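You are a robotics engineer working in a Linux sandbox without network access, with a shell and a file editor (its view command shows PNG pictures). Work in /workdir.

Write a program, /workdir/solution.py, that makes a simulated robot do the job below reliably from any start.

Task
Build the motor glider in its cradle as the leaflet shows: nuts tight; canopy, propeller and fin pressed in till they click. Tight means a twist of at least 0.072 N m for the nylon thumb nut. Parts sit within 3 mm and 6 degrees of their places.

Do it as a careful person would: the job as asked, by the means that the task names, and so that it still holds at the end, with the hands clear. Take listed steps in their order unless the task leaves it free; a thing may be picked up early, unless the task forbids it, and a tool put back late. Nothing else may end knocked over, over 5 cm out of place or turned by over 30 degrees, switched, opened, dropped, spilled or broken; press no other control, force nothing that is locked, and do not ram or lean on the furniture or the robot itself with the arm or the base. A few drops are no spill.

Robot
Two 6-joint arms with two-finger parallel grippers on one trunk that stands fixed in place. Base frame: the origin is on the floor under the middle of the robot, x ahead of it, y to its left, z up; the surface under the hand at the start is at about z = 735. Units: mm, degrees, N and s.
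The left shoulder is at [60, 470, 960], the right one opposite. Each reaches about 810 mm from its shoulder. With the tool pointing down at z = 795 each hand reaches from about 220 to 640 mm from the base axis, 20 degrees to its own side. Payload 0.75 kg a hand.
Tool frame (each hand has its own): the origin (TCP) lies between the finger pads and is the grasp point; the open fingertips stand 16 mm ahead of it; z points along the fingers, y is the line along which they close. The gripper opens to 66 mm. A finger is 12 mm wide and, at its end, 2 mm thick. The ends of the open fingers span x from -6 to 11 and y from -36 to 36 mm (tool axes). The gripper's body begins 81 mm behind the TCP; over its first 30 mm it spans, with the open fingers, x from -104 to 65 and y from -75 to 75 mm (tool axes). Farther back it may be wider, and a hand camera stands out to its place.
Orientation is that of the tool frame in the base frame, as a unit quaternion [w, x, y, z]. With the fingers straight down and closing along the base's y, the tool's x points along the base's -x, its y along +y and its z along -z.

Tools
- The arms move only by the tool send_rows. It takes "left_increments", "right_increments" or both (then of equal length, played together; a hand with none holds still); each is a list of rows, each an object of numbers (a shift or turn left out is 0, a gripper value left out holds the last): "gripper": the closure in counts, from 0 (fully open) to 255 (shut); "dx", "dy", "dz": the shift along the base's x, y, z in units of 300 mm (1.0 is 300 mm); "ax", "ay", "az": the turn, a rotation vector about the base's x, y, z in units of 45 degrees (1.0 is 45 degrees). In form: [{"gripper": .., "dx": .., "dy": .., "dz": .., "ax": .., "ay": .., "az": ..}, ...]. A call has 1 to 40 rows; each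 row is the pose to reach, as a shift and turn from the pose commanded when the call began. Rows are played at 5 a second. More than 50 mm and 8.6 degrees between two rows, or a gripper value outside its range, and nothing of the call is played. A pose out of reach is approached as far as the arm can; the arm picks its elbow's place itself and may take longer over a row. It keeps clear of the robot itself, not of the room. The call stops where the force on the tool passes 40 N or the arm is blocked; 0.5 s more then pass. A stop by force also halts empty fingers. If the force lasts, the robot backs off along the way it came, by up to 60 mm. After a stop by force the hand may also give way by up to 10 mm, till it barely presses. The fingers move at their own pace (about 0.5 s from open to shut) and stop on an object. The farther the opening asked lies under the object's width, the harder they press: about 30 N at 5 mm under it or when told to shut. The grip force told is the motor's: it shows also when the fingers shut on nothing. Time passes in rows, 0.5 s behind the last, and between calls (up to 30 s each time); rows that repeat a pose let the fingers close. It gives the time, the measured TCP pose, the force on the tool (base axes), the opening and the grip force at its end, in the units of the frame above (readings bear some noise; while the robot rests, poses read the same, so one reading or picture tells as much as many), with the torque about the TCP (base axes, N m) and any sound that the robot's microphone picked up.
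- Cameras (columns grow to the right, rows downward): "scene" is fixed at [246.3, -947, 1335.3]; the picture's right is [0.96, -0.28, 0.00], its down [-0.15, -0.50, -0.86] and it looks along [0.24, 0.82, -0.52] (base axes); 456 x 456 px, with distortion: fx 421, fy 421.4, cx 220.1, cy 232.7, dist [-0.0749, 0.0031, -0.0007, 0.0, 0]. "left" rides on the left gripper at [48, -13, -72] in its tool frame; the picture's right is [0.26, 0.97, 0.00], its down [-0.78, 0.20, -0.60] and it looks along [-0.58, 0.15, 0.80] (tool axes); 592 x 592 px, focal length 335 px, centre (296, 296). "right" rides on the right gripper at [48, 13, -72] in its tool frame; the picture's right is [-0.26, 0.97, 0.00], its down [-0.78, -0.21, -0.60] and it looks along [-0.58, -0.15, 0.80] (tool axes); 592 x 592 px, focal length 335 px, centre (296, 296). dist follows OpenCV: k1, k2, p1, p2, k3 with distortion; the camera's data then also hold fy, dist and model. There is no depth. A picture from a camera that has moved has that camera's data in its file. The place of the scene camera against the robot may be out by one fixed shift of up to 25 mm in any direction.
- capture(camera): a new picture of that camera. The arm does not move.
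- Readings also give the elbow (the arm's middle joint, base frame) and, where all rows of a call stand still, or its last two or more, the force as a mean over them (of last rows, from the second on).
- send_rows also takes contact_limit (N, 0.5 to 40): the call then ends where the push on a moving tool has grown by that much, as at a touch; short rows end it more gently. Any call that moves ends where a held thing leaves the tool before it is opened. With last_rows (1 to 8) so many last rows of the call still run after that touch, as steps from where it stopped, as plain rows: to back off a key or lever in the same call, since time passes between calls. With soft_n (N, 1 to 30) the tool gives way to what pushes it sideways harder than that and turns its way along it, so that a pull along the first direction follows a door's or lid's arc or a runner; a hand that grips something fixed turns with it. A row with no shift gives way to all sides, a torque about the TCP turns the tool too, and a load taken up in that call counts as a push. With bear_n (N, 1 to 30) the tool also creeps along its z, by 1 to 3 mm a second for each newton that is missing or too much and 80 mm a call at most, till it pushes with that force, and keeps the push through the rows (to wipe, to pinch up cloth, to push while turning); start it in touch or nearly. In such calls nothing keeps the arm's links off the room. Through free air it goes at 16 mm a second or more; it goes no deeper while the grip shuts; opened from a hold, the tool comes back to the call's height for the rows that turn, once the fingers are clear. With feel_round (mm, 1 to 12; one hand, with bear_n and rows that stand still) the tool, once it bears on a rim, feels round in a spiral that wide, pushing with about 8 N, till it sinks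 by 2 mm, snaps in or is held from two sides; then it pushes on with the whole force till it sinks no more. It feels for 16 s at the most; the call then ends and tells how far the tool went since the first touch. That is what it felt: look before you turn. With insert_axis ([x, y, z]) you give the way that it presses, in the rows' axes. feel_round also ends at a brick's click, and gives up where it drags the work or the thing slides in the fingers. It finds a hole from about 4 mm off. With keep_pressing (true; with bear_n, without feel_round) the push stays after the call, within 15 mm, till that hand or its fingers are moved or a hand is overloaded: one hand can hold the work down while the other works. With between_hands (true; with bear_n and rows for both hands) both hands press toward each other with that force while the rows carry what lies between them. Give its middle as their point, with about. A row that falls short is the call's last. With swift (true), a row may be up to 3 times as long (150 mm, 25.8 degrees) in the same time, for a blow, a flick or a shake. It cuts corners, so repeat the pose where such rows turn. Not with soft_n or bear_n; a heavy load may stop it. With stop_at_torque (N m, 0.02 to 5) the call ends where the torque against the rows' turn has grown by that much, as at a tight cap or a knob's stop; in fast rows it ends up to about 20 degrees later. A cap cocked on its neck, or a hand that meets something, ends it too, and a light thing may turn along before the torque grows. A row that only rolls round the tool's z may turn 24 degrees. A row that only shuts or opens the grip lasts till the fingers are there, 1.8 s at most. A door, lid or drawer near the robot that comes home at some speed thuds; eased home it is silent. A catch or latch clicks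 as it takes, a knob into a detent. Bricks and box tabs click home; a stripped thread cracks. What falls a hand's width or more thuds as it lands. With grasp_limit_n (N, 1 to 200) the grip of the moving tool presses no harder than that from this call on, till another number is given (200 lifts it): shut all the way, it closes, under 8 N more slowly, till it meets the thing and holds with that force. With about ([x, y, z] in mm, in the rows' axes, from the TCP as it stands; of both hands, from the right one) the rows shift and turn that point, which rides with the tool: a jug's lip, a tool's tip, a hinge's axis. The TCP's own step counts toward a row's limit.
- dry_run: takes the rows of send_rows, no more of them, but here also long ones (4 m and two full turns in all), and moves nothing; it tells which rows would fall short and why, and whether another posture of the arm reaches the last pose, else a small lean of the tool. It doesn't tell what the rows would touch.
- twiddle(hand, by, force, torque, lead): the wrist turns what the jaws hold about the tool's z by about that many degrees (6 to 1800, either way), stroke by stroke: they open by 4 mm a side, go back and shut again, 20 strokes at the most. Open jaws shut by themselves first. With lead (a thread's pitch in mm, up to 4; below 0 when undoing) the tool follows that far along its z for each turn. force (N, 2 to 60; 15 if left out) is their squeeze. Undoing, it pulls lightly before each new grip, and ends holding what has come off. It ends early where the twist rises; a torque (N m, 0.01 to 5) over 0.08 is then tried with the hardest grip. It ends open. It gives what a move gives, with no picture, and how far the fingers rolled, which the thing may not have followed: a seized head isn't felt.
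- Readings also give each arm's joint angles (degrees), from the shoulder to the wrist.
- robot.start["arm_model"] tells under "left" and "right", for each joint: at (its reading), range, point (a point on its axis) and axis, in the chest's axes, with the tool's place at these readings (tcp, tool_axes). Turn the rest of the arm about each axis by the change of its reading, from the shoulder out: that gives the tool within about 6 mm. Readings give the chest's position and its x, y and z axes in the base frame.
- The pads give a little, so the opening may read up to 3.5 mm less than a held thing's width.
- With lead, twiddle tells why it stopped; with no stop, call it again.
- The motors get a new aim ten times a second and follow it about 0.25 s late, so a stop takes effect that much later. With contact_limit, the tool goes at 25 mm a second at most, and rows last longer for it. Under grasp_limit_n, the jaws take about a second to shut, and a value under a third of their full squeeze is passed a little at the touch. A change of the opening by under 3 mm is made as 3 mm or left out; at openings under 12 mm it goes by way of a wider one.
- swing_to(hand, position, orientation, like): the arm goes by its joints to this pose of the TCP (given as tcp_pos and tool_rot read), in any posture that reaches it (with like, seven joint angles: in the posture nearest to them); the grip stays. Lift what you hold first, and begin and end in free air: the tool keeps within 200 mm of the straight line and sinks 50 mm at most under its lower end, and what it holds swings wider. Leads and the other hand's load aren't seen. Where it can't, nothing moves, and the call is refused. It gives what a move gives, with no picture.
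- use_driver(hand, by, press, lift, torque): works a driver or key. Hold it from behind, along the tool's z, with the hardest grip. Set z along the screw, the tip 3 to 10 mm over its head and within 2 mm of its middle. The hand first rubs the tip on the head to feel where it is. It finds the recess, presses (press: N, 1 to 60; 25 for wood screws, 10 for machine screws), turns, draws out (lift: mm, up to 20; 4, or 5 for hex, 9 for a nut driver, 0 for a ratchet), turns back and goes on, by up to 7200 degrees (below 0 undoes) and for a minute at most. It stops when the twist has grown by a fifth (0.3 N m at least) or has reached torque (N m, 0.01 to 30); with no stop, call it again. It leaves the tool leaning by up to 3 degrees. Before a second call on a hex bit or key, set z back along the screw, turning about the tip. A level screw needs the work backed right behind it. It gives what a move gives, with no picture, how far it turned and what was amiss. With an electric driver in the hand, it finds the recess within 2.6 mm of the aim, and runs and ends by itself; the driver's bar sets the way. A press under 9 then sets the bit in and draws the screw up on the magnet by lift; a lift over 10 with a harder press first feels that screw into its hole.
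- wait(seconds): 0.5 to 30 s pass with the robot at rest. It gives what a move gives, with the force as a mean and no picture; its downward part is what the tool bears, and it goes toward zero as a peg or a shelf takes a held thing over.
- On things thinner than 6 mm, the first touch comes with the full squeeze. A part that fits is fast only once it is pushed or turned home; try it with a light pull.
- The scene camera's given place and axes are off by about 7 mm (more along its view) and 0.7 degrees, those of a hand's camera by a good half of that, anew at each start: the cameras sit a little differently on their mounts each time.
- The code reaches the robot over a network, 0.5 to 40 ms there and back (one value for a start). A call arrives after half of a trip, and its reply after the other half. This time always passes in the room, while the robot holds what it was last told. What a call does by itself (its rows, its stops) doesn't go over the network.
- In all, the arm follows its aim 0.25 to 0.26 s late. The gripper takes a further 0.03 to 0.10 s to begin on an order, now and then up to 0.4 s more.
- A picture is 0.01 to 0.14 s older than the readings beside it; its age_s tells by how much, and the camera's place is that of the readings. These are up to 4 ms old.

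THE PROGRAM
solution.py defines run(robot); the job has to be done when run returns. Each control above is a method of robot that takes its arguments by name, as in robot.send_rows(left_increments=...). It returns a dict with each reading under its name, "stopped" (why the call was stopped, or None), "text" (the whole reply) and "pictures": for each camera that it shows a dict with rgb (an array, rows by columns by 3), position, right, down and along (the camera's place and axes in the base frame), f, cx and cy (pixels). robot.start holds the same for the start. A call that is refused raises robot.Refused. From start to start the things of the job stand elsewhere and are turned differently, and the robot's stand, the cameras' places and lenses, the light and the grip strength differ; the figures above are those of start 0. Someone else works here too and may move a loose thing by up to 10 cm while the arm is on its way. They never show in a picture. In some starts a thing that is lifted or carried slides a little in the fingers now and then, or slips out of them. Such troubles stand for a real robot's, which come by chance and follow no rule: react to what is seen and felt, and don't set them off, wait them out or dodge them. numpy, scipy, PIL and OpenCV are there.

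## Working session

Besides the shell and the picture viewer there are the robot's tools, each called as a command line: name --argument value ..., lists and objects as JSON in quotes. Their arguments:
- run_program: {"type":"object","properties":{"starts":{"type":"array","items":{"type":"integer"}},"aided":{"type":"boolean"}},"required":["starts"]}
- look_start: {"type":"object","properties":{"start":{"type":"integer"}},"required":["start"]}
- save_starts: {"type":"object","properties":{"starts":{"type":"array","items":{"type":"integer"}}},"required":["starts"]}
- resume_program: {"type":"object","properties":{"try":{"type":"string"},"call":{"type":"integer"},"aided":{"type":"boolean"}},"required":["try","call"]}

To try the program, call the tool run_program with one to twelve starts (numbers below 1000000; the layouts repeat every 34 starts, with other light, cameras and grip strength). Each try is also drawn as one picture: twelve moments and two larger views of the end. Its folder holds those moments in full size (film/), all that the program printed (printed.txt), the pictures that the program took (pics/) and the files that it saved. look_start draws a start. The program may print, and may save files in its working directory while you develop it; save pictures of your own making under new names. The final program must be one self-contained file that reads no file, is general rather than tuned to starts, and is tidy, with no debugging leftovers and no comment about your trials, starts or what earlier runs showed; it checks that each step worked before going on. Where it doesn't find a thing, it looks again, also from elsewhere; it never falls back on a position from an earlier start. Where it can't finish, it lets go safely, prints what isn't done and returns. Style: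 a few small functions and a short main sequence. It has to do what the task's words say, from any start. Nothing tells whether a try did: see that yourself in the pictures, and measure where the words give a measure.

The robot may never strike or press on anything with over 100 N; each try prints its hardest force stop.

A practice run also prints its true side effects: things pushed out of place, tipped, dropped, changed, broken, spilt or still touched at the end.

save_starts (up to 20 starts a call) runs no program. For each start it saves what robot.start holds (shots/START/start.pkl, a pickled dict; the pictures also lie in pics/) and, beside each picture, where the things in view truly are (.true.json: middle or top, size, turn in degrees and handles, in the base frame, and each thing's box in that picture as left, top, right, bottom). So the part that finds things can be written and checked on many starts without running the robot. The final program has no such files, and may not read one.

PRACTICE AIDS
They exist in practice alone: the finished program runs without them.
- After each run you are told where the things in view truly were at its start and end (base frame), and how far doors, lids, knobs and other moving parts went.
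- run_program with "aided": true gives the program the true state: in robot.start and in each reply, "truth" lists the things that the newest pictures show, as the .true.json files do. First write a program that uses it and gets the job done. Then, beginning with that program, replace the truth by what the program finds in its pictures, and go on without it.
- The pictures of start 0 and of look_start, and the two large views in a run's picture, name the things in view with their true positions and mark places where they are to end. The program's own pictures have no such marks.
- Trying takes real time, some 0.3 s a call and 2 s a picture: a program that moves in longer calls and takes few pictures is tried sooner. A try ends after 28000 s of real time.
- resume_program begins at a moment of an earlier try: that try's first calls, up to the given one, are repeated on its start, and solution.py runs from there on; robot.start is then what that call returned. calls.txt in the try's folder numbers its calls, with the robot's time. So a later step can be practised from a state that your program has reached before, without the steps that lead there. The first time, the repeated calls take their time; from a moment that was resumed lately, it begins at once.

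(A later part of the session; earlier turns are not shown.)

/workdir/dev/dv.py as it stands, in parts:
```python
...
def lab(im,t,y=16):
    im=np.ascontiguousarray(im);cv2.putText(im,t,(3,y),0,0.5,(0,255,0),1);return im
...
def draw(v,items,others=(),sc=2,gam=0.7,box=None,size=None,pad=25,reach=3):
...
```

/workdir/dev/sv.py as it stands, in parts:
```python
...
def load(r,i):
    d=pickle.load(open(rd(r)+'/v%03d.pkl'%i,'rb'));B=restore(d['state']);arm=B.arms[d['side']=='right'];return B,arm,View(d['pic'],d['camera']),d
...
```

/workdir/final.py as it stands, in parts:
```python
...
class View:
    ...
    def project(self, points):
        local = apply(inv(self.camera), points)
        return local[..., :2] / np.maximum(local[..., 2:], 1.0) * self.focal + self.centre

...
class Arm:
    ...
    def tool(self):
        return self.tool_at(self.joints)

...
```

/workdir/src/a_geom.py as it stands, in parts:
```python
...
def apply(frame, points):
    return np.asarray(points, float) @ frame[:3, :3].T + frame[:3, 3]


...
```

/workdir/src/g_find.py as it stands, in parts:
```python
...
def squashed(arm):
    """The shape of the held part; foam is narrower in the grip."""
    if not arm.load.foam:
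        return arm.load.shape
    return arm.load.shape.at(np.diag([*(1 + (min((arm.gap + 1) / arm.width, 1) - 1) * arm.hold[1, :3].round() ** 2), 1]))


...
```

```bash
cd /workdir; cat src/i_main.py; cat dev/harness.py dev/x14.py; cat dev/lg
```

```text
from h_job import *  #DEV


# ---------------------------------------------------------------- the job

def plan_carry(bench, part, aside):
    """Finds a part and a way to carry it; draws the board nearer if there is none."""
    while True:
        search(bench, [part])
        if plan := bench.plan(part, aside):
            return plan
        nearer = max(bench.board_distance() - 45, NEAREST, bench.board_home[0] - LONGEST_PULL)
        if nearer > bench.board_distance() - 16 or not draw_board(bench, nearer):
            part.lose(part.frame[:3, 3])
            raise Trouble(f'the {part.name} cannot be reached')


def carry(bench, part, aside=False):
    """Picks a part up. Gives the arm if its grip suits the seat; else puts the part where it can be taken better."""
    arm, grip, part.frame, take, goal, last = plan_carry(bench, part, aside)
    note('PLAN', part.name, arm.side, grip, last, angle((part.frame @ take)[:3, 2], -Z), angle((goal @ part.grips[grip])[:3, 2], -Z), goal[:3, 3])  #DEV
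    pick(bench, arm, part, grip, take)
    if last and not aside:
        part.seat = pose(part.seat[:3, 3], (inv(bench.fuselage) @ goal)[:3, :3])
        return arm
    put_down(bench, arm, goal)
    return None


def keep_in_reach(bench, nut):
    """Moves a nut aside if the wing would be in the way of taking it."""
    for attempt in range(3):
        search(bench, [nut])
        if not bench.stays_in_reach(nut):
            carry(bench, nut, True)


def seat(bench, part):
    """Fetches a part, puts it in its seat, lets go and looks how it lies."""
    arm = next(filter(None, (carry(bench, part) for _ in range(4))), None)
    if arm is None:
        raise Trouble(f'no good grip on the {part.name}')
    other = bench.arms[arm is bench.arms[0]]
    if part.way @ Z == 0:
        hold_board(bench, other)
    for attempt in range(3):
        hover(bench, arm)
        note('CP', 'over%d' % bench.parts.index(part))  #DEV
        if poise(bench, arm) if part.drops else enter(bench, arm) and press(bench, arm):
            break
        arm.glide(pose((part.depth + 10) * part.way) @ arm.tool)
    else:
        raise Trouble(f'the {part.name} does not go in')
    release(bench, arm)
    if other.aim is not None:
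        withdraw(other)
    if not part.clicked:
        inspect(bench, part, arm)


def install(bench, part):
    """Builds one part in, and makes sure of it."""
    if not is_home(bench, part) and not (part.thread and entered(bench, part)):
        seat(bench, part)
    if part.thread and entered(bench, part):
        note('CP', 'on%d' % bench.parts.index(part))  #DEV
        tighten(bench, part)
    elif entered(bench, part) and not is_home(bench, part):
        inspect(bench, part, tamp(bench, part))
    if not is_home(bench, part):
        raise Trouble(f'the {part.name} does not sit right')
    bench.set_done(part, True)
    note('CP', 'done%d' % bench.parts.index(part))  #DEV


def recover(bench):
    """Gets both hands empty and clear after something has gone wrong."""
    for arm in sorted(bench.arms, key=lambda arm: arm.load is not None):
        arm.relax()
        part, pinch = arm.load, apply(arm.tool, PINCH)
        if part is not None and part.clicked:
            release(bench, arm)
        elif part is not None and arm.holds():
            arm.glide(pose((part.depth + 10) * part.way + 10 * Z) @ arm.tool)
            put_down(bench, arm, part.source)
        elif part is not None or pinch[2] < 130:
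            arm.load = None
            arm.grip(min(max(arm.gap, arm.width if part else 0) + 8, 66))
            arm.glide(pose(45 * Z) @ arm.tool)
            if part is not None:
                part.frame = seat_at(bench, part, 0)
                if norm((pinch - part.frame[:3, 3])[:2]) < part.shape.solids[0].radius + 8:
                    inspect(bench, part)
                else:
                    part.lose(pinch)


def persist(bench, tries, task, *arguments):
    """Does a task, again after each mishap; tells whether it got done."""
    for attempt in range(tries):
        try:
            if bench.upset:
                recover(bench)
            bench.upset = False
            task(bench, *arguments)
            return True
        except Exception as trouble:
            print(f'{task.__name__}: {trouble}')
            note('TROUBLE', task.__name__, trouble if isinstance(trouble, Trouble) else __import__('traceback').format_exc())  #DEV
            bench.upset = True
    return False


def build(bench):
    """Builds the parts in, in the leaflet's order, as far as that works."""
    for part in [part for part in bench.parts if not part.done]:
        if part.name == 'propeller':
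            for nut in bench.parts[-2:]:
                persist(bench, 3, keep_in_reach, nut)
        if not persist(bench, 8, install, part):
            return


def park_both(bench):
    for arm in bench.arms:
        bench.park(arm)


def run(robot):
    bench = Bench(robot)
    if persist(bench, 3, wake):
        persist(bench, 3, draw_board, HANDY)
        note('CP', 'pulled')  #DEV
        persist(bench, 1, search, bench.parts)
        note('CP', 'found')  #DEV
        build(bench)
        if not persist(bench, 3, return_board):
            print('Not done: putting the board back')
    persist(bench, 3, park_both)
    missing = [part.name for part in bench.parts if not part.done]
    print(f"Not done: {', '.join(missing)}" if missing else 'The glider is built.')
import sys,os,pickle,time,re
sys.path[:0]=['/workdir/src','/workdir/dev']
import numpy as np
np.set_printoptions(precision=2,suppress=True,linewidth=200)
import a_geom,d_arm,f_plan
from a_geom import *
S=dict(n=0,t=0,truth={},views=0,bench=None,tag='')
def fmt(a): return '%.2f'%a if isinstance(a,(float,np.floating)) else re.sub(r'\s+',' ',str(a))
def say(*a):
    if a[0]=='CP': return checkpoint(a[1])
    with open('log.txt','a') as f: f.write('%d %.0fs v%d '%(S['n'],S['t'],S['views']-1)+' '.join(map(fmt,a))+'\n')
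    if a[0]=='TROUBLE' and 'Traceback' in str(a[-1]): print(a[-1]);checkpoint('crash');raise Stop()
a_geom.HOOKS[:]=[say]
class Stop(BaseException): pass
class Logged:
    def __init__(s,r): s.r=r;s.start=r.start;s.Refused=r.Refused;s.keep(r.start)
    def keep(s,r):
        for t in r.get('truth') or []:
            old=[u for u in S['truth'].get(t['name'],[]) if norm(np.subtract(u['centre'],t['centre']))>15]
            S['truth'][t['name']]=([t]+old)[:2 if 'nut' in t['name'] or 'servo' in t['name'] else 1]
    def __getattr__(s,name):
        def call(**k):
            if S['t']>S.get('limit',1e9) or os.path.exists('/workdir/STOP') or os.path.exists('STOP'): raise Stop()
            r=getattr(s.r,name)(**k);S['n']+=1;S['t']=r.get('time',S['t']);s.keep(r)
            extra={a:b for a,b in r.items() if not a.startswith(('left','right','chest','time','text','stopped','pictures','truth','stops so','taken'))}
            if r.get('stopped') or extra: say('!!',r.get('stopped') or '',extra)
            if name!='capture':
                with open('calls.pkl','ab') as f: pickle.dump((S['n'],name,k,{a:b for a,b in r.items() if a not in('pictures','truth')}),f)
            return r
        return call
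if not hasattr(d_arm.Arm,'look0'):
    d_arm.Arm.look0=d_arm.Arm.look
if not hasattr(d_arm.Arm,'calibrate0'): d_arm.Arm.calibrate0=d_arm.Arm.calibrate
def calibrate(self,camera,doubt):
    new=between(self.camera_at(self.errors),camera);self.calibrate0(camera,doubt);say('look',self.side[0],'new',new,'res',between(self.camera_at(self.errors),camera))
d_arm.Arm.calibrate=calibrate
def look(self,picture=None,landmarks=None):
    picture=picture or self.capture();v=self.look0(picture,landmarks);B=S['bench']
    if not self.located: say('look',self.side[0],'no grid')
    dump(B,'v%03d.pkl'%S['views'],dict(pic=picture,camera=v.camera,side=self.side,truth=dict(S['truth'])));S['views']+=1
    return v
d_arm.Arm.look=look
def state(B):
    return dict(fuselage=B.fuselage,parts=[{k:v for k,v in p.__dict__.items() if k in('frame','done','seat','lost_at','source','clicked')} for p in B.parts],
      arms=[{k:(B.parts.index(v) if k=='load' and v is not None else v) for k,v in a.__dict__.items() if k!='robot'} for a in B.arms],extra={k:v for k,v in B.__dict__.items() if k not in('arms','parts','fuselage','robot','glider')})
def dump(B,name,more={}):
    pickle.dump(dict(state=state(B),n=S['n'],**more),open(name,'wb'))
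def restore(st,robot=None):
    B=f_plan.Bench.__new__(f_plan.Bench);B.parts=f_plan.kit();B.fuselage=st['fuselage'];B.upset=False;B.arms=[];B.__dict__.update(st.get('extra',{}))
    for p,d in zip(B.parts,st['parts']): p.__dict__.update({k:v for k,v in d.items() if k!='seat' or 'seat2' in st.get('extra',{})})
    for d in st['arms']:
        a=d_arm.Arm.__new__(d_arm.Arm);a.aim=None;a.mount_quality=1;a.__dict__.update(d);a.robot=robot
        if a.load is not None: a.load=B.parts[a.load]
        if len(a.errors)==18:
            a.errors=np.r_[a.errors,np.zeros(6)];P=np.zeros((24,24));P[:18,:18]=a.error_doubt*4;P[18:,18:]=d_arm.SCATTER;a.error_doubt=P;a.looked_from=a.joints;a.ready=a.located=True
        B.arms.append(a)
    B.robot=robot;B.glider=f_plan.assembled([p for p in B.parts if p.done])
    return B
def checkpoint(name): say('CHECKPOINT',name,S['n']);dump(S['bench'],'cp_%s.pkl'%name)
def begin(robot,resume=None,n=None):
    R=Logged(robot)
    if resume:
        d=pickle.load(open(resume,'rb'));B=restore(d['state'],R);S['n']=n or d['n']
        for a in B.arms:
            if a.side+'_tcp_pos' in robot.start: a.read(robot.start)
    else: B=f_plan.Bench(R)
    B.seat2=1;S['bench']=B;return R,B
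def board():
    t=S['truth']['blue project board'][0];return pose((*t['centre'][:2],747),(0,0,(t['yaw']+180)%180-90))
def from_truth(B,only=None):
    b=inv(board())
    for name in('battery','receiver','servo','canopy','nut'):
        P=[p for p in B.parts if p.name==name and not p.done and (only is None or p is only)];T=[t for n,l in S['truth'].items() if name in n for t in l if t['centre'][2]<790]
        for p,t in zip(P,T): p.frame=b@pose((*t['centre'][:2],t['foot_top_z'][0]),(0,0,t['yaw']+90))
def truth(name):
    b=inv(board());return [(apply(b,t['centre']),t['yaw']+90+heading(b),t['tilt'],np.array(t['foot_top_z'])-747) for n,l in S['truth'].items() if name in n for t in l]
def start_no(): return int(os.getcwd().split('start')[-1])
from harness import *
import i_main
def run(robot):
    R,B=begin(robot);S['limit']=1900;t0=time.time()
    i_main.Bench=lambda robot:B
    try: i_main.run(R)
    except Stop: say('STOPPED');print('STOPPED', [p.name for p in B.parts if not p.done])
    print('cpu %.0f real %.0f sim %.0f'%(time.process_time(),time.time()-t0,S['t']))
#!/bin/bash
# usage: lg RUNPREFIX_start [from-line] ; prints the log without look lines
d=$(ls -d /workdir/runs/$1* | head -1); grep -v ' look . new' $d/log.txt | grep -v -E ' (spare|mount|fingers|try) ' | cut -d' ' -f1,3- | sed 's/array//g; s/np.float64//g' | tail -n ${2:-200} | cut -c1-${W:-150}
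```

```bash
cd /workdir; cp -r src src_bak8; ls runs | grep 046; for s in 171 177 179 180 181 178; do echo == $s; cat runs/046_start$s/printed.txt | cut -c1-150 | head -20; done
```

```text
046_start171
046_start172
046_start173
046_start174
046_start175
046_start176
046_start177
046_start178
046_start179
046_start180
046_start181
046_start182
== 171
install: the receiver is not where it was
keep_in_reach: the nut is not where it was
install: stopped in row 4 (left hand): the held thing left the tool; the commanded pose is now the measured one
install: the tailplane does not sit right
install: the tailplane was missed
install: the tailplane was missed
install: the tailplane does not sit right
install: the tailplane does not sit right
install: the tailplane sits badly in the fingers
install: the tailplane does not sit right
install: the nut does not get tight
STOPPED []
cpu 112 real 3409 sim 1901
== 177
install: the receiver is not where it was
install: the servo was missed
install: the servo was missed
install: the servo was missed
install: the servo was missed
install: the servo was missed
install: the servo was missed
install: the servo was missed
install: the servo was missed
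Not done: servo, servo, canopy, propeller, tailplane, fin, wing, nut, nut
cpu 72 real 840 sim 517
== 179
install: the receiver is not where it was
install: the tailplane does not sit right
install: the tailplane does not sit right
return_board: stopped in row 1 (left hand): the force on the tool passed its limit at 40 N (the readings are from after the stop); the commanded pose 
The glider is built.
cpu 75 real 2403 sim 1251
== 180
install: the servo was missed
keep_in_reach: the nut is not where it was
keep_in_reach: the nut cannot be reached
keep_in_reach: the nut cannot be reached
install: the tailplane does not sit right
install: the nut cannot be reached
install: the nut cannot be reached
install: the nut cannot be reached
install: the nut cannot be reached
install: the nut cannot be reached
install: the nut cannot be reached
install: the nut cannot be reached
install: the nut cannot be reached
Not done: nut
cpu 487 real 2957 sim 1539
== 181
install: the tailplane does not sit right
install: the tailplane was missed
return_board: the board is not found
The glider is built.
cpu 68 real 2304 sim 1210
== 178
install: the servo does not sit right
install: the servo does not sit right
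install: the nut is not seen in its seat
install: the nut does not sit right
install: the nut is not seen in its seat
The glider is built.
cpu 93 real 2719 sim 1513
```

```bash
cd /workdir; cat dev/sv.py dev/calls.py dev/tl.py dev/sim.py dev/x9.py | head -120
```

```text
"""sv.py run v1 v2 ...: draws logged views with the model edges (state of the next view's dump if it exists)"""
from dv import *
from harness import restore
from h_job import *
def rd(r): return sorted(glob.glob(f'/workdir/runs/{r}*'))[0]
def load(r,i):
    d=pickle.load(open(rd(r)+'/v%03d.pkl'%i,'rb'));B=restore(d['state']);arm=B.arms[d['side']=='right'];return B,arm,View(d['pic'],d['camera']),d
if __name__=='__main__':
    ims=[];A=sys.argv[2:];size=int(A.pop(0)[1:]) if A[0][0]=='s' else 592
    for a in A:
        i,*f=a.split(':');B,arm,v,d=load(sys.argv[1],int(i));items=[(FUSELAGE,FUSELAGE_HOME if 'h' in f else B.fuselage),arm.hand]+[((squashed(arm),arm.tool@arm.hold) if p is arm.load else (p.shape,p.frame)) for p in B.parts if p.frame is not None]
        box=None
        for z in f:
            if z.isdigit(): w=int(z);c=v.project(apply(arm.tool,PINCH+(0,0,8)));x0,y0=np.clip(c-w/2,0,592-w).astype(int);box=(x0,y0,w,w)
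        ims.append(lab(draw(v,[] if 'n' in f else items,box=box or (0,0,592,592),size=size,gam=.8),a))
    n=min(len(ims),max(1,1500//size));ims+=[0*ims[0]]*(-len(ims)%n)
    cv2.imwrite('/workdir/pics/m.png',np.vstack([np.hstack(ims[i:i+n]) for i in range(0,len(ims),n)]))
import pickle,sys,glob,numpy as np
np.set_printoptions(precision=1,suppress=True,linewidth=200)
def calls(run):
    f=open(glob.glob(f'/workdir/runs/{run}*')[0]+'/calls.pkl','rb');out={}
    while True:
        try: n,name,k,r=pickle.load(f);out[n]=(name,k,r)
        except EOFError: return out
if __name__=='__main__':
    C=calls(sys.argv[1])
    for n in range(int(sys.argv[2]),int(sys.argv[3])+1):
        if n not in C: continue
        name,k,r=C[n];s='left' if 'left_increments' in k else 'right';rows=k.get(s+'_increments',[{}]);l=rows[-1]
        print(n,r['time'],s[0],len(rows),np.array([l.get(a,0)*300 for a in('dx','dy','dz')]),'g',l.get('gripper'),{a:b for a,b in k.items() if 'incr' not in a},'->',r[s+'_tcp_pos'],r[s+'_finger_gap'],r[s+'_grip_force'],r[s+'_wrist_force'],(r['stopped'] or '')[:60],r.get('heard',''))
"""tl.py run name...: truth of some things relative to the fuselage (board axes), whenever it changes"""
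import pickle,sys,glob,numpy as np
d=glob.glob(f'/workdir/runs/{sys.argv[1]}*')[0];last={};raw={}
for f in sorted(glob.glob(d+'/v*.pkl')):
    D=pickle.load(open(f,'rb'));T=D['truth']
    if 'glider fuselage' not in T or 'blue project board' not in T: continue
    b=T['blue project board'][0];F=T['glider fuselage'][0];a=np.radians(b['yaw']+90);R=np.array([[np.cos(a),np.sin(a)],[-np.sin(a),np.cos(a)]]);out=''
    for n in sys.argv[2:]:
        for name,l in T.items():
            if n in name:
                t=l[0];o=b if n=='fusel' else F
                if raw.get(n)==t: continue
                raw[n]=t;v=np.r_[R@np.subtract(t['centre'][:2],o['centre'][:2]),np.array(t['foot_top_z'])-747,t['tilt']]
                if (n=='fusel' or v[2]>35 and abs(v[0])<30) and (n not in last or np.abs(v-last[n])[[0,1,2,3]].max()>(1.9 if n!='canopy' else 1.5)): last[n]=v;out+=' %s %s'%(n[:4],v.round().astype(int).tolist())
    if out: print(f[-7:-4],D['n'],out,'| est %.1f'%D['state']['fuselage'][1,3])
from dv import *
from h_job import *
class R: pass
def truth_of(k):
    TT={}
    for f in glob.glob(f'/workdir/shots/{k}/pics/*.true.json'):
        for t in json.load(open(f))['things']: TT[t['name'],tuple(t['centre'])]=t
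    TT=list(TT.values())
    b=np.array([np.array(t['centre'][:2])-o for t in TT for n,o in (('fuselage',(15,-4)),('wing',(-115,0)),('fin',(100,-388))) if n in t['name']][0])
    return TT,b
def frame_of(t,b,part,k=0):
    rest=part.rests[0]
    if t['tilt']>60 and part.name!='propeller':
        rest=part.rests[3+k%2] if part.name=='receiver' and t['foot_top_z'][1]-t['foot_top_z'][0]>20 else part.rests[1+k%2]
    z=-12 if t['foot_top_z'][0]<740 and not 5<t['tilt']<60 else 0
    return pose((t['centre'][0]-b[0],t['centre'][1]-b[1],z),(0,0,t['yaw']+90))@rest
def bench_for(k,to=None):
    r=R();r.start=pickle.load(open(f'/workdir/shots/{k}/start.pkl','rb'));B=Bench(r);TT,b=truth_of(k);pull=0 if to is None else max(b[0]-to,0)
    for a in B.arms: a.errors[:2]=520-b[0]+pull,-b[1]
    for t in TT:
        for p in B.parts:
            if p.frame is None and p.name in t['name']:
                p.frame=frame_of(t,b,p,k)
                if apply(p.frame,p.shape.points)[:,2].min()<-5: p.frame[0,3]+=pull
                break
    return B,b
def lean(T): return angle(T[:3,2],-Z)
if __name__=='__main__':
  for k in map(int,sys.argv[2:]) if sys.argv[2:] else range(34):
    B,b=bench_for(k,int(sys.argv[1]));out=[]
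    early=[p for p in B.parts[-2:] if p.frame is not None and not B.stays_in_reach(p)]
    for p in early+[p for p in B.parts if p not in early]:
        if p.frame is None: out.append(p.name[:3]+':?');B.set_done(p,True);continue
        s='';t=time.time()
        for i in range(4):
            pl=B.plan(p,p in early)
            if not pl: s+='FAIL(%d,%d)'%tuple(p.frame[:2,3]);break
            arm,g,a,K,e,last=pl
            s+='%s%s%d%s/%d'%(arm.side[0].upper(),'xyz'[np.abs(p.grips[g,:3,1]).argmax()],lean(a@K),'~%d'%norm(rotvec(inv(p.grips[g])@K)) if norm(rotvec(inv(p.grips[g])@K))>1 else '',lean(e@p.grips[g]));p.frame=e
            el=arm.joints_at(a@K)[2]
            if el<28: s+='[e%d]'%el
            if last: break
        if p in early: s+='>(%d,%d)%s'%(*p.frame[:2,3],B.stays_in_reach(p))
        else: B.set_done(p,True)
        if p.home is None or '~' in s or 'F' in s: out.append(p.name[:2]+'*'*(p in early)+':'+s+('(%.0fs)'%(time.time()-t) if time.time()-t>3 else ''))
    print(k,b.astype(int),' '.join(out),flush=True)
from harness import *
import i_main
from i_main import *
def search(B,parts):
    B.robot.capture(camera='scene');from_truth(B)
i_main.search=search
def wake(B):
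    for arm in B.arms:
        p=B.robot.start['pictures'][arm.side];arm.find_fingers(p);arm.look(p,B.landmarks())
    for arm in B.arms: find_bearings(B,arm,3)
def tell(B):
    B.robot.capture(camera='scene');say('TRUTH',[(n.split()[-1][:4],np.round(t[0]).astype(int).tolist(),int(t[1]),t[2]) for n in('fuselage','batt','rece','servo','canopy','prop','tailpl','fin','wing','nut') for t in truth(n)])
def survey(B,n):
    hope=np.where(np.all(np.abs(CELLS[:, :2]) < BOARD_HALF + 40, 1), 1.0, 0.2);C=outlooks(B);S['truth'].clear();B.robot.capture(camera='scene')
    for i in range(n):
        arm,tool,seen=C.pop(np.argmax([hope@s for _,_,s in C]));hope*=np.where(seen,.1,1);B.travel(arm,tool,66);arm.look();say('survey',i)
    from_truth(B)
def run(robot):
    k=start_no();R,B=begin(robot)
    try:
        wake(B);B.board_home=B.board_distance();checkpoint('seen')
        slide_board(B,HANDY,-1);checkpoint('pulled');survey(B,8);say(S['truth']['blue project board'][0]);checkpoint('found')
        for i in PLAN[k]:
            if i==8:
                for nut in B.parts[9:]:
                    for _ in range(3):
                        if B.parts.index(nut) in PLAN[k] and not B.stays_in_reach(nut): carry(B,nut,True)
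            install(B,B.parts[i]);tell(B)
        if 8 not in PLAN[k]: slide_board(B,B.board_home,1);tell(B);say(S['truth']['blue project board'][0])
```

```bash
cd /workdir; for s in 171 177 179; do echo == $s; W=170 dev/lg 046_start$s 3000 | grep -E "(spotted|measure|hint) receiver|PLAN receiver|TROUBLE.*receiver" | head -12; done; echo; W=170 dev/lg 046_start180 3000 | grep -E " nut|stroke|board" | grep -v -E "strokes|hint" | head -40
```

```text
== 171
44 v17 hint receiver 1.34 [287.44 374.8 -2. ] [0. 0. 1.]
46 v18 spotted receiver 1.16 [289.09 377.27 -4.99] [-1. 0. 0.]
83 v30 PLAN receiver left 233 False 29.98 30.00 [-138.66 365. 7. ]
85 v31 measure receiver [(31, 46), (25, 46)] [ 0.21 -0.57 0.01 0.01 0.03 -0.01]
88 v32 measure receiver [(36, 65), (34, 64)] [-1.15 0.07 0.02 0.01 -0. 0.12]
88 v32 TROUBLE install the receiver is not where it was
93 v33 hint receiver 1.22 [286.6 375.29 -1. ] [0. 1. 0.]
97 v35 hint receiver 0.96 [290.32 377.24 -5. ] [-1. 0. -0.]
99 v36 spotted receiver 1.22 [287.11 375.13 -2. ] [ 0. -0. 1.]
99 v36 PLAN receiver left 13 True 25.00 25.02 [15.32 96.2 54.33]
102 v37 measure receiver [(34, 46), (34, 46)] [ 0.43 -0.2 -0.03 -0.01 0.01 2.59]
106 v38 measure receiver [(42, 56), (42, 56)] [-0.03 0.26 -0.05 -0.02 0.03 0.12]
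== 177
42 v17 hint receiver 0.70 [ -12.46 -263.91 10. ] [ 0. -0. 1.]
44 v18 hint receiver 1.26 [ 60.88 486.53 -1.99] [0. 0. 1.]
46 v19 hint receiver 1.25 [ 63.58 430.29 9.99] [0. 0. 1.]
46 v19 hint receiver 1.00 [-97.48 226.92 10. ] [-0. 0. 1.]
48 v20 hint receiver 0.98 [ 65.32 432.44 6.99] [-1. 0. 0.]
48 v20 hint receiver 1.15 [-122.99 468.55 -1.99] [-0. -0. 1.]
50 v21 hint receiver 0.99 [ 65.52 432.54 7. ] [-1. -0. 0.]
50 v21 hint receiver 0.69 [ 60.6 436.84 10.99] [-0. -1. -0.]
56 v24 spotted receiver 1.41 [ 63.49 430.09 9.99] [ 0. -0. 1.]
79 v31 PLAN receiver left 22 True 0.01 0.40 [15.04 96.69 53.83]
81 v32 measure receiver [(36, 46), (35, 46)] [ 0.09 0.27 -0.01 0.02 -0.02 0.61]
84 v33 measure receiver [(39, 66), (39, 66)] [ 0.14 0.03 -0.01 0.02 -0. 0.22]
== 179
31 v12 hint receiver 0.72 [-197.84 -121.34 11. ] [ 0. 1. -0.]
35 v14 hint receiver 1.38 [142.61 374.93 10. ] [-0. -0. 1.]
35 v14 hint receiver 0.92 [ 31.94 244.46 7. ] [-1. 0. 0.]
38 v15 hint receiver 0.76 [ 68.36 -40.89 7. ] [-1. -0. 0.]
38 v15 hint receiver 0.68 [ 67.3 -44.27 11. ] [-0. -1. 0.]
41 v16 hint receiver 0.69 [ 27.19 -122.72 11. ] [-0. -1. 0.]
43 v17 spotted receiver 0.88 [143.58 377.56 7. ] [-1. -0. 0.]
74 v28 PLAN receiver left 51 False 44.99 45.00 [-85. 300. 0.]
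76 v29 measure receiver [(24, 58), (22, 52)] [0.33 9.31 0.01 0.01 0. 1.87]
76 v29 TROUBLE install the receiver is not where it was
82 v30 hint receiver 1.42 [142.73 374.92 9.99] [-0. -0. 1.]
84 v31 spotted receiver 1.43 [142.93 374.71 9.97] [-0. -0. 1.]

21 v8 stroke [([-135.1 , 0.23, -1.28, 0.01, -0.23, 2.46])] [-0.9 7.5 0.2]
30 v11 board [([430.24, -20.04, 749.17]), ([418.17, -18.32, 747.4 ])] [(2.1083972065548355), (2.461453607576145)]
46 v19 spotted nut 1.51 [ 97.27 -57.8 6. ] [ 0. -0. 1.]
76 v33 spotted nut 1.51 [61.14 34.3 6. ] [ 0. -0. 1.]
217 v72 stroke [([-18.01, 2.52, -0.07, 0.22, -0.62, 0.91])] [3.1 5.7 0.1]
230 v77 board [([413.4 , -17.71, 748.55]), ([401.71, -15.65, 746.48])] [(2.4032708739196114), (2.5745394159156545)]
230 v77 PLAN nut left 54 True 11.99 0.00 [110. 300. 0.]
233 v78 measure nut [(26, 36), (29, 37)] [ 1.6 -0.07 -0.01 -0.01 0. -6.99]
236 v79 measure nut [(0, 3), (6, 15)] [ 3.24 1.62 -0. 0. 0. -16.29]
236 v79 TROUBLE keep_in_reach the nut is not where it was
245 v82 spotted nut 1.49 [62.82 34.08 6. ] [0. 0. 1.]
245 v82 TROUBLE keep_in_reach the nut cannot be reached
262 v89 spotted nut 1.49 [62.8 34.1 6. ] [-0. 0. 1.]
262 v89 TROUBLE keep_in_reach the nut cannot be reached
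393 v123 PLAN nut right 61 True 15.00 15.09 [15.44 49.5 89.05]
395 v124 measure nut [(37, 38)] [ 1.65 -0.02 0.01 -0. -0. 0.2 ]
398 v125 measure nut [(60, 61)] [-0.15 -0.03 0.06 0.02 -0.01 0.21]
403 v126 load nut [(44, 46)] [-0.09 0.17 -0.77 0.12 -0.12 0.03]
406 v127 load nut [(43, 47)] [ 0.07 -0.09 -0.02 -0.02 -1.1 -0. ]
409 v128 load nut [(36, 45), (38, 46)] [-0.01 0.03 -0.02 -0.01 -0.74 0. ]
411 v129 load nut [(43, 45)] [ 0.01 -0.03 -0.06 -0.04 -0.24 0. ]
416 v130 seated nut (9, 56) (55, 57) [-1.03 0.65 4.31 1.41 0.02 -0.36]
419 v131 seated nut (54, 60) (56, 60) [-0.03 -0.13 0.18 0.08 0.41 -0.02]
444 v132 seated nut (58, 60) (59, 60) [-1.25 0.57 -0.41 -0.05 0. -0.02]
459 v133 seated nut (55, 60) (57, 60) [ 0.29 0.42 -0.13 -0.3 -0.16 -0.02]
467 v134 seated nut (54, 60) (59, 60) [-0.21 -0.07 -0.12 -0.27 -0.18 -0. ]
469 v135 seated nut (55, 60) (56, 60) [-0.25 -0.08 -0.11 -0.21 -0.08 0.01]
480 v136 seated nut (57, 60) (60, 60) [-0.16 -0.14 -0.11 -0.49 -0.14 0. ]
490 v137 seated nut (58, 60) (59, 60) [-0.2 -0.03 -0.11 -0.28 -0.17 -0.06]
497 v140 spotted nut 1.48 [63.07 33.86 6. ] [-0. 0. 1.]
497 v140 TROUBLE install the nut cannot be reached
501 v142 spotted nut 1.50 [62.79 34.23 6. ] [ 0. -0. 1.]
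501 v142 TROUBLE install the nut cannot be reached
508 v145 spotted nut 1.49 [63.1 33.87 6. ] [0. 0. 1.]
508 v145 TROUBLE install the nut cannot be reached
512 v147 spotted nut 1.50 [62.94 34.08 6. ] [0. 0. 1.]
512 v147 TROUBLE install the nut cannot be reached
516 v149 spotted nut 1.50 [62.85 34. 6. ] [0. 0. 1.]
516 v149 TROUBLE install the nut cannot be reached
520 v151 spotted nut 1.49 [62.99 34.18 6. ] [0. 0. 1.]
```

```bash
cd /workdir/dev; cat dv.py | head -40; cat > zv.py <<'EOF'
"""zv.py size run:view:partindex[:box][:n] ... : zoom on a part (by its believed frame in a later state) in several runs"""
from sv import *
ims=[];size=int(sys.argv[1])
for a in sys.argv[2:]:
    r,i,k,*f=a.split(':');B,arm,v,d=load(r if '_' in r else '046_start'+r,int(i));w=int(f[0]) if f and f[0].isdigit() else 120
    if ',' in k: c=np.array(eval(k),float)
    else: p=B.parts[int(k)];c=apply(arm.tool@arm.hold if p is arm.load else p.frame,p.shape.middle)
    items=[(FUSELAGE,B.fuselage),arm.hand]+[((squashed(arm),arm.tool@arm.hold) if p is arm.load else (p.shape,p.frame)) for p in B.parts if p.frame is not None]
    x0,y0=np.clip(v.project(c)-w/2,0,592-w).astype(int)
    ims.append(lab(draw(v,[] if 'n' in f else items,box=(x0,y0,w,w),size=size,gam=.7),a))
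n=min(len(ims),max(1,1500//size));ims+=[0*ims[0]]*(-len(ims)%n)
cv2.imwrite('/workdir/pics/m.png',np.vstack([np.hstack(ims[i:i+n]) for i in range(0,len(ims),n)]))
EOF
python zv.py 300 171:18:287,375,-2:110:n 171:32:287,375,-2:110:n 171:38:1:110:n 177:24:63,430,10:110:n 177:33:1:110:n 179:14:142,375,10:110:n 179:17:142,375,10:110:n 179:29:142,375,10:110:n 179:31:142,375,10:110:n 177:20:63,430,10:110:n
```

```text
import sys;sys.path[:0]=['/workdir/src','/workdir/dev']
import pickle,glob,time,json
from c_view import *
from mont import mont
np.set_printoptions(precision=2,suppress=True,linewidth=170)
def lab(im,t,y=16):
    im=np.ascontiguousarray(im);cv2.putText(im,t,(3,y),0,0.5,(0,255,0),1);return im
def sd(*a): return np.diag(np.array(a,float)**2)
def draw(v,items,others=(),sc=2,gam=0.7,box=None,size=None,pad=25,reach=3):
    S=[]
    for sh,fr in items:
        p,t,ti=v.samples(sh,fr,[o for o in list(others)+list(items) if o[0] is not sh])
        if len(p)==0: continue
        px,o=v.across(apply(fr,p),t@fr[:3,:3].T);S.append((px,o,v.edges(px,o,ti,reach)))
    if box is None:
        if size and S:
            a=np.vstack([s[0] for s in S]);c=(a.min(0)+a.max(0))/2;w=min(int((a.max(0)-a.min(0)).max()+2*pad),592);x0,y0=np.clip(c-w/2,0,592-w).astype(int);box=(x0,y0,w,w)
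        else: box=(0,0,592,592)
    x0,y0,w,h=box
    if size: sc=size/w
    im=cv2.resize(v.rgb[y0:y0+h,x0:x0+w,::-1],(int(round(w*sc)),int(round(h*sc))),interpolation=cv2.INTER_CUBIC);im=(255*(np.clip(im,0,255)/255)**gam).astype('u1')
    f=lambda p:tuple(int(round(16*((a-b+.5)*sc-.5))) for a,b in zip(p,(x0,y0)))
    for px,o,e in S:
        for a,b,c in zip(px,o,e):
            cv2.circle(im,f(a),16,(0,0,255) if np.isnan(c) else (0,255,0) if abs(c)<1 else (0,255,255),-1,cv2.LINE_AA,4)
    return im
def calib(make,p0,obs,prior,reaches=(6,4,3,2,2),verbose=True):
    """make(p, ob)->Shape; obs: list of dict(v, key, others); poses: shared dict in each ob['poses'][key]=(frame, guess, spread)"""
    names=list(p0);p=np.array([p0[k] for k in names],float);pp=p.copy();pr=np.array([1/prior.get(k,prior['*'])**2 for k in names])
    P=obs[0]['poses'];keys=list(P);n=len(p)
    for reach in reaches:
        H=np.zeros((n+6*len(keys),)*2);b=np.zeros(len(H));allr=[];cache={}
        def shapes(ob):
            k=ob.get('sk')
            if k not in cache: cache[k]=[make(dict(zip(names,p+d)),ob) for d in np.vstack([np.zeros(n),0.02*np.eye(n)])]
            return cache[k]
        for ob in obs:
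            v=ob['v'];fr=P[ob['key']][0];sh=shapes(ob);pts,tan,ti=v.samples(sh[0],fr,ob.get('others',()))
            if 'sel' in ob: k=ob['sel'](pts);pts,tan,ti=pts[k],tan[k],ti[k]
            if len(pts)<6: continue
```

View /workdir/pics/m.png

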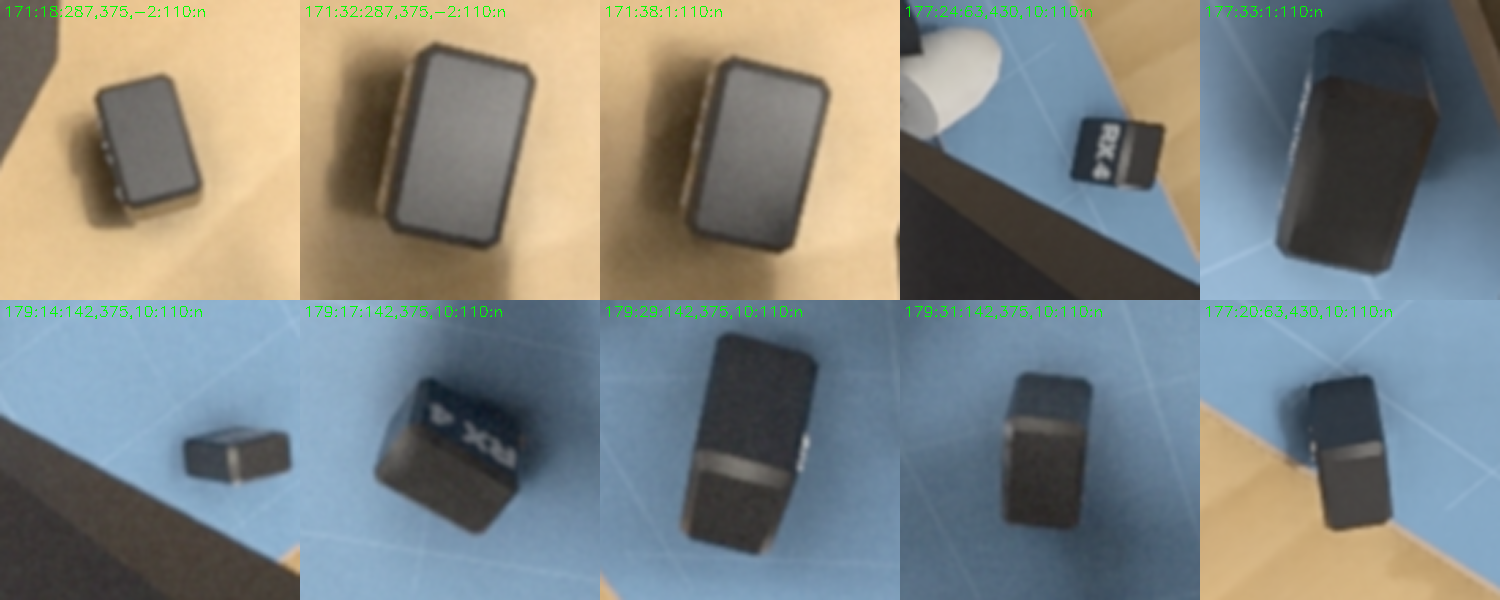

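```bash
cd /workdir; grep -H "left the tool" runs/04[0-6]*/log.txt | grep -v TROUBLE | sed 's/runs.//; s/.log.txt//; s/stopped in //; s/the held thing left the tool; the commanded pose is now the measured one//' | cut -c1-110 | awk '{print}' | head -50; grep -H -i "thud" runs/0[2-4]*/log.txt | cut -c1-170 | head
```

```text
040_start6:19 32s v0 !! row 1 (right hand):  {}
040_start6:21 34s v0 !! row 2 (right hand):  {}
040_start6:25 38s v1 !! row 2 (right hand):  {}
040_start6:38 56s v3 !! row 2 (right hand):  {}
040_start6:40 59s v3 !! row 2 (right hand):  {}
040_start6:42 60s v3 !! row 2 (right hand):  {}
040_start6:45 63s v4 !! row 2 (right hand):  {}
040_start6:47 66s v4 !! row 2 (right hand):  {}
040_start6:59 83s v6 !! row 2 (right hand):  {}
040_start6:61 86s v6 !! row 2 (right hand):  {}
040_start6:63 88s v6 !! row 2 (right hand):  {}
040_start6:66 90s v7 !! row 2 (right hand):  {}
040_start6:68 92s v7 !! row 2 (right hand):  {}
042_start34:28 41s v10 !! row 12 (right hand):  {}
042_start37:56 107s v18 !! row 3 (right hand):  {}
042_start57:22 29s v9 !! row 1 (right hand):  {}
042_start57:25 32s v10 !! row 2 (right hand):  {}
042_start59:62 124s v19 !! row 1 (left hand):  {}
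043_start37:41 80s v14 !! row 4 (right hand):  {}
043_start42:43 88s v14 !! row 6 (left hand):  {}
043_start43:43 85s v14 !! row 6 (right hand):  {}
043_start59:45 92s v15 !! row 5 (left hand):  {}
044_start37:116 291s v33 !! row 8 (left hand):  {}
044_start42:80 157s v24 !! row 10 (left hand):  {}
044_start43:108 246s v32 !! row 32 (right hand):  {}
044_start43:110 258s v32 !! row 24 (right hand):  {}
044_start44:21 43s v8 !! row 14 (right hand):  {}
044_start44:139 367s v36 !! row 40 (left hand):  {}
044_start59:109 228s v31 !! row 8 (left hand):  {}
044_start59:110 238s v31 !! row 33 (left hand):  {}
045_start145:22 46s v8 !! row 33 (right hand):  {}
046_start171:257 538s v78 !! row 4 (left hand):  {}
046_start171:600 1277s v155 !! row 40 (right hand):  {}
046_start171:750 1694s v177 !! row 40 (right hand):  {}
046_start174:118 247s v45 !! row 3 (left hand):  {}
046_start174:402 816s v123 !! row 8 (right hand):  {}
046_start175:176 349s v64 !! row 19 (right hand):  {}
046_start178:19 40s v8 !! row 33 (left hand):  {}
046_start181:400 973s v106 !! row 32 (right hand):  {}
046_start181:409 993s v107 !! row 7 (right hand):  {}
runs/044_start108/log.txt:15 25s v7 !!  {'heard': 'thud'}
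runs/046_start173/log.txt:417 876s v135 !!  {'heard': 'thud'}
```

```bash
cd /workdir; python - <<'EOF'
import re,glob,numpy as np
for f in sorted(glob.glob('runs/04[3-6]*/log.txt')):
    out=[]
    L=[l for l in open(f) if ' load ' in l or ' gripped ' in l]
    for i,l in enumerate(L):
        if ' load ' in l and ' gripped ' not in L[i-1]:
            v=np.array(re.findall(r'\[([^\[\]]*)\]\s*$',l)[0].split(),float)
            if np.linalg.norm(v[:3])>1.5 or np.linalg.norm(v[3:])>5: out.append('%s:%s %s'%(l.split()[0],l.split()[4][:4],v.round().astype(int).tolist()))
    print(f[5:17],len(L),'; '.join(out)[:330])
EOF
```

```text
043_start37/ 2 
043_start40/ 13 
043_start42/ 2 
043_start43/ 2 
043_start45/ 10 
043_start54/ 10 27:tail [0, 0, 2, 0, 0, 0]
043_start57/ 10 
043_start59/ 2 
043_start68/ 11 90:cano [1, 0, -2, 1, 3, -1]; 109:cano [0, 0, -3, 1, 18, -2]
043_start74/ 10 
043_start88/ 13 119:prop [1, 0, -2, 0, 1, 0]; 122:prop [1, 0, -2, 0, 1, 0]
043_start91/ 10 
044_start102 4 
044_start108 4 
044_start122 4 
044_start37/ 10 
044_start42/ 8 
044_start43/ 10 
044_start44/ 10 
044_start45/ 9 
044_start46/ 9 
044_start59/ 10 
044_start68/ 5 
045_start137 0 
045_start140 0 
045_start141 0 
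045_start145 0 
045_start146 0 
045_start149 0 
045_start151 0 
045_start154 0 
045_start155 0 
045_start156 0 
045_start165 0 
045_start166 0 
046_start171 87 256:prop [-1, 0, 6, 1, -1, 1]
046_start172 11 
046_start173 38 
046_start174 48 172:rece [1, -1, -1, 2, 9, 0]
046_start175 12 
046_start176 57 
046_start177 18 
046_start178 87 
046_start179 67 60:batt [-1, 0, 1, 0, 5, 0]; 270:tail [-1, 0, 2, 0, 0, 2]
046_start180 56 114:rece [0, -1, -1, 3, 8, 0]
046_start181 57 
046_start182 36 76:batt [0, 0, 1, 0, 1, 0]; 100:rece [0, -1, -3, 0, 5, 0]; 126:rece [-1, 0, -2, 0, 2, 0]; 151:rece [-5, 0, 3, 0, -13, 0]; 199:rece [2, -1, -4, 1, 14, 0]; 206:rece [-2, 1, 1, -2, 29, -1]; 217:rece [0, 0, 4, -1, -18, 0]
```

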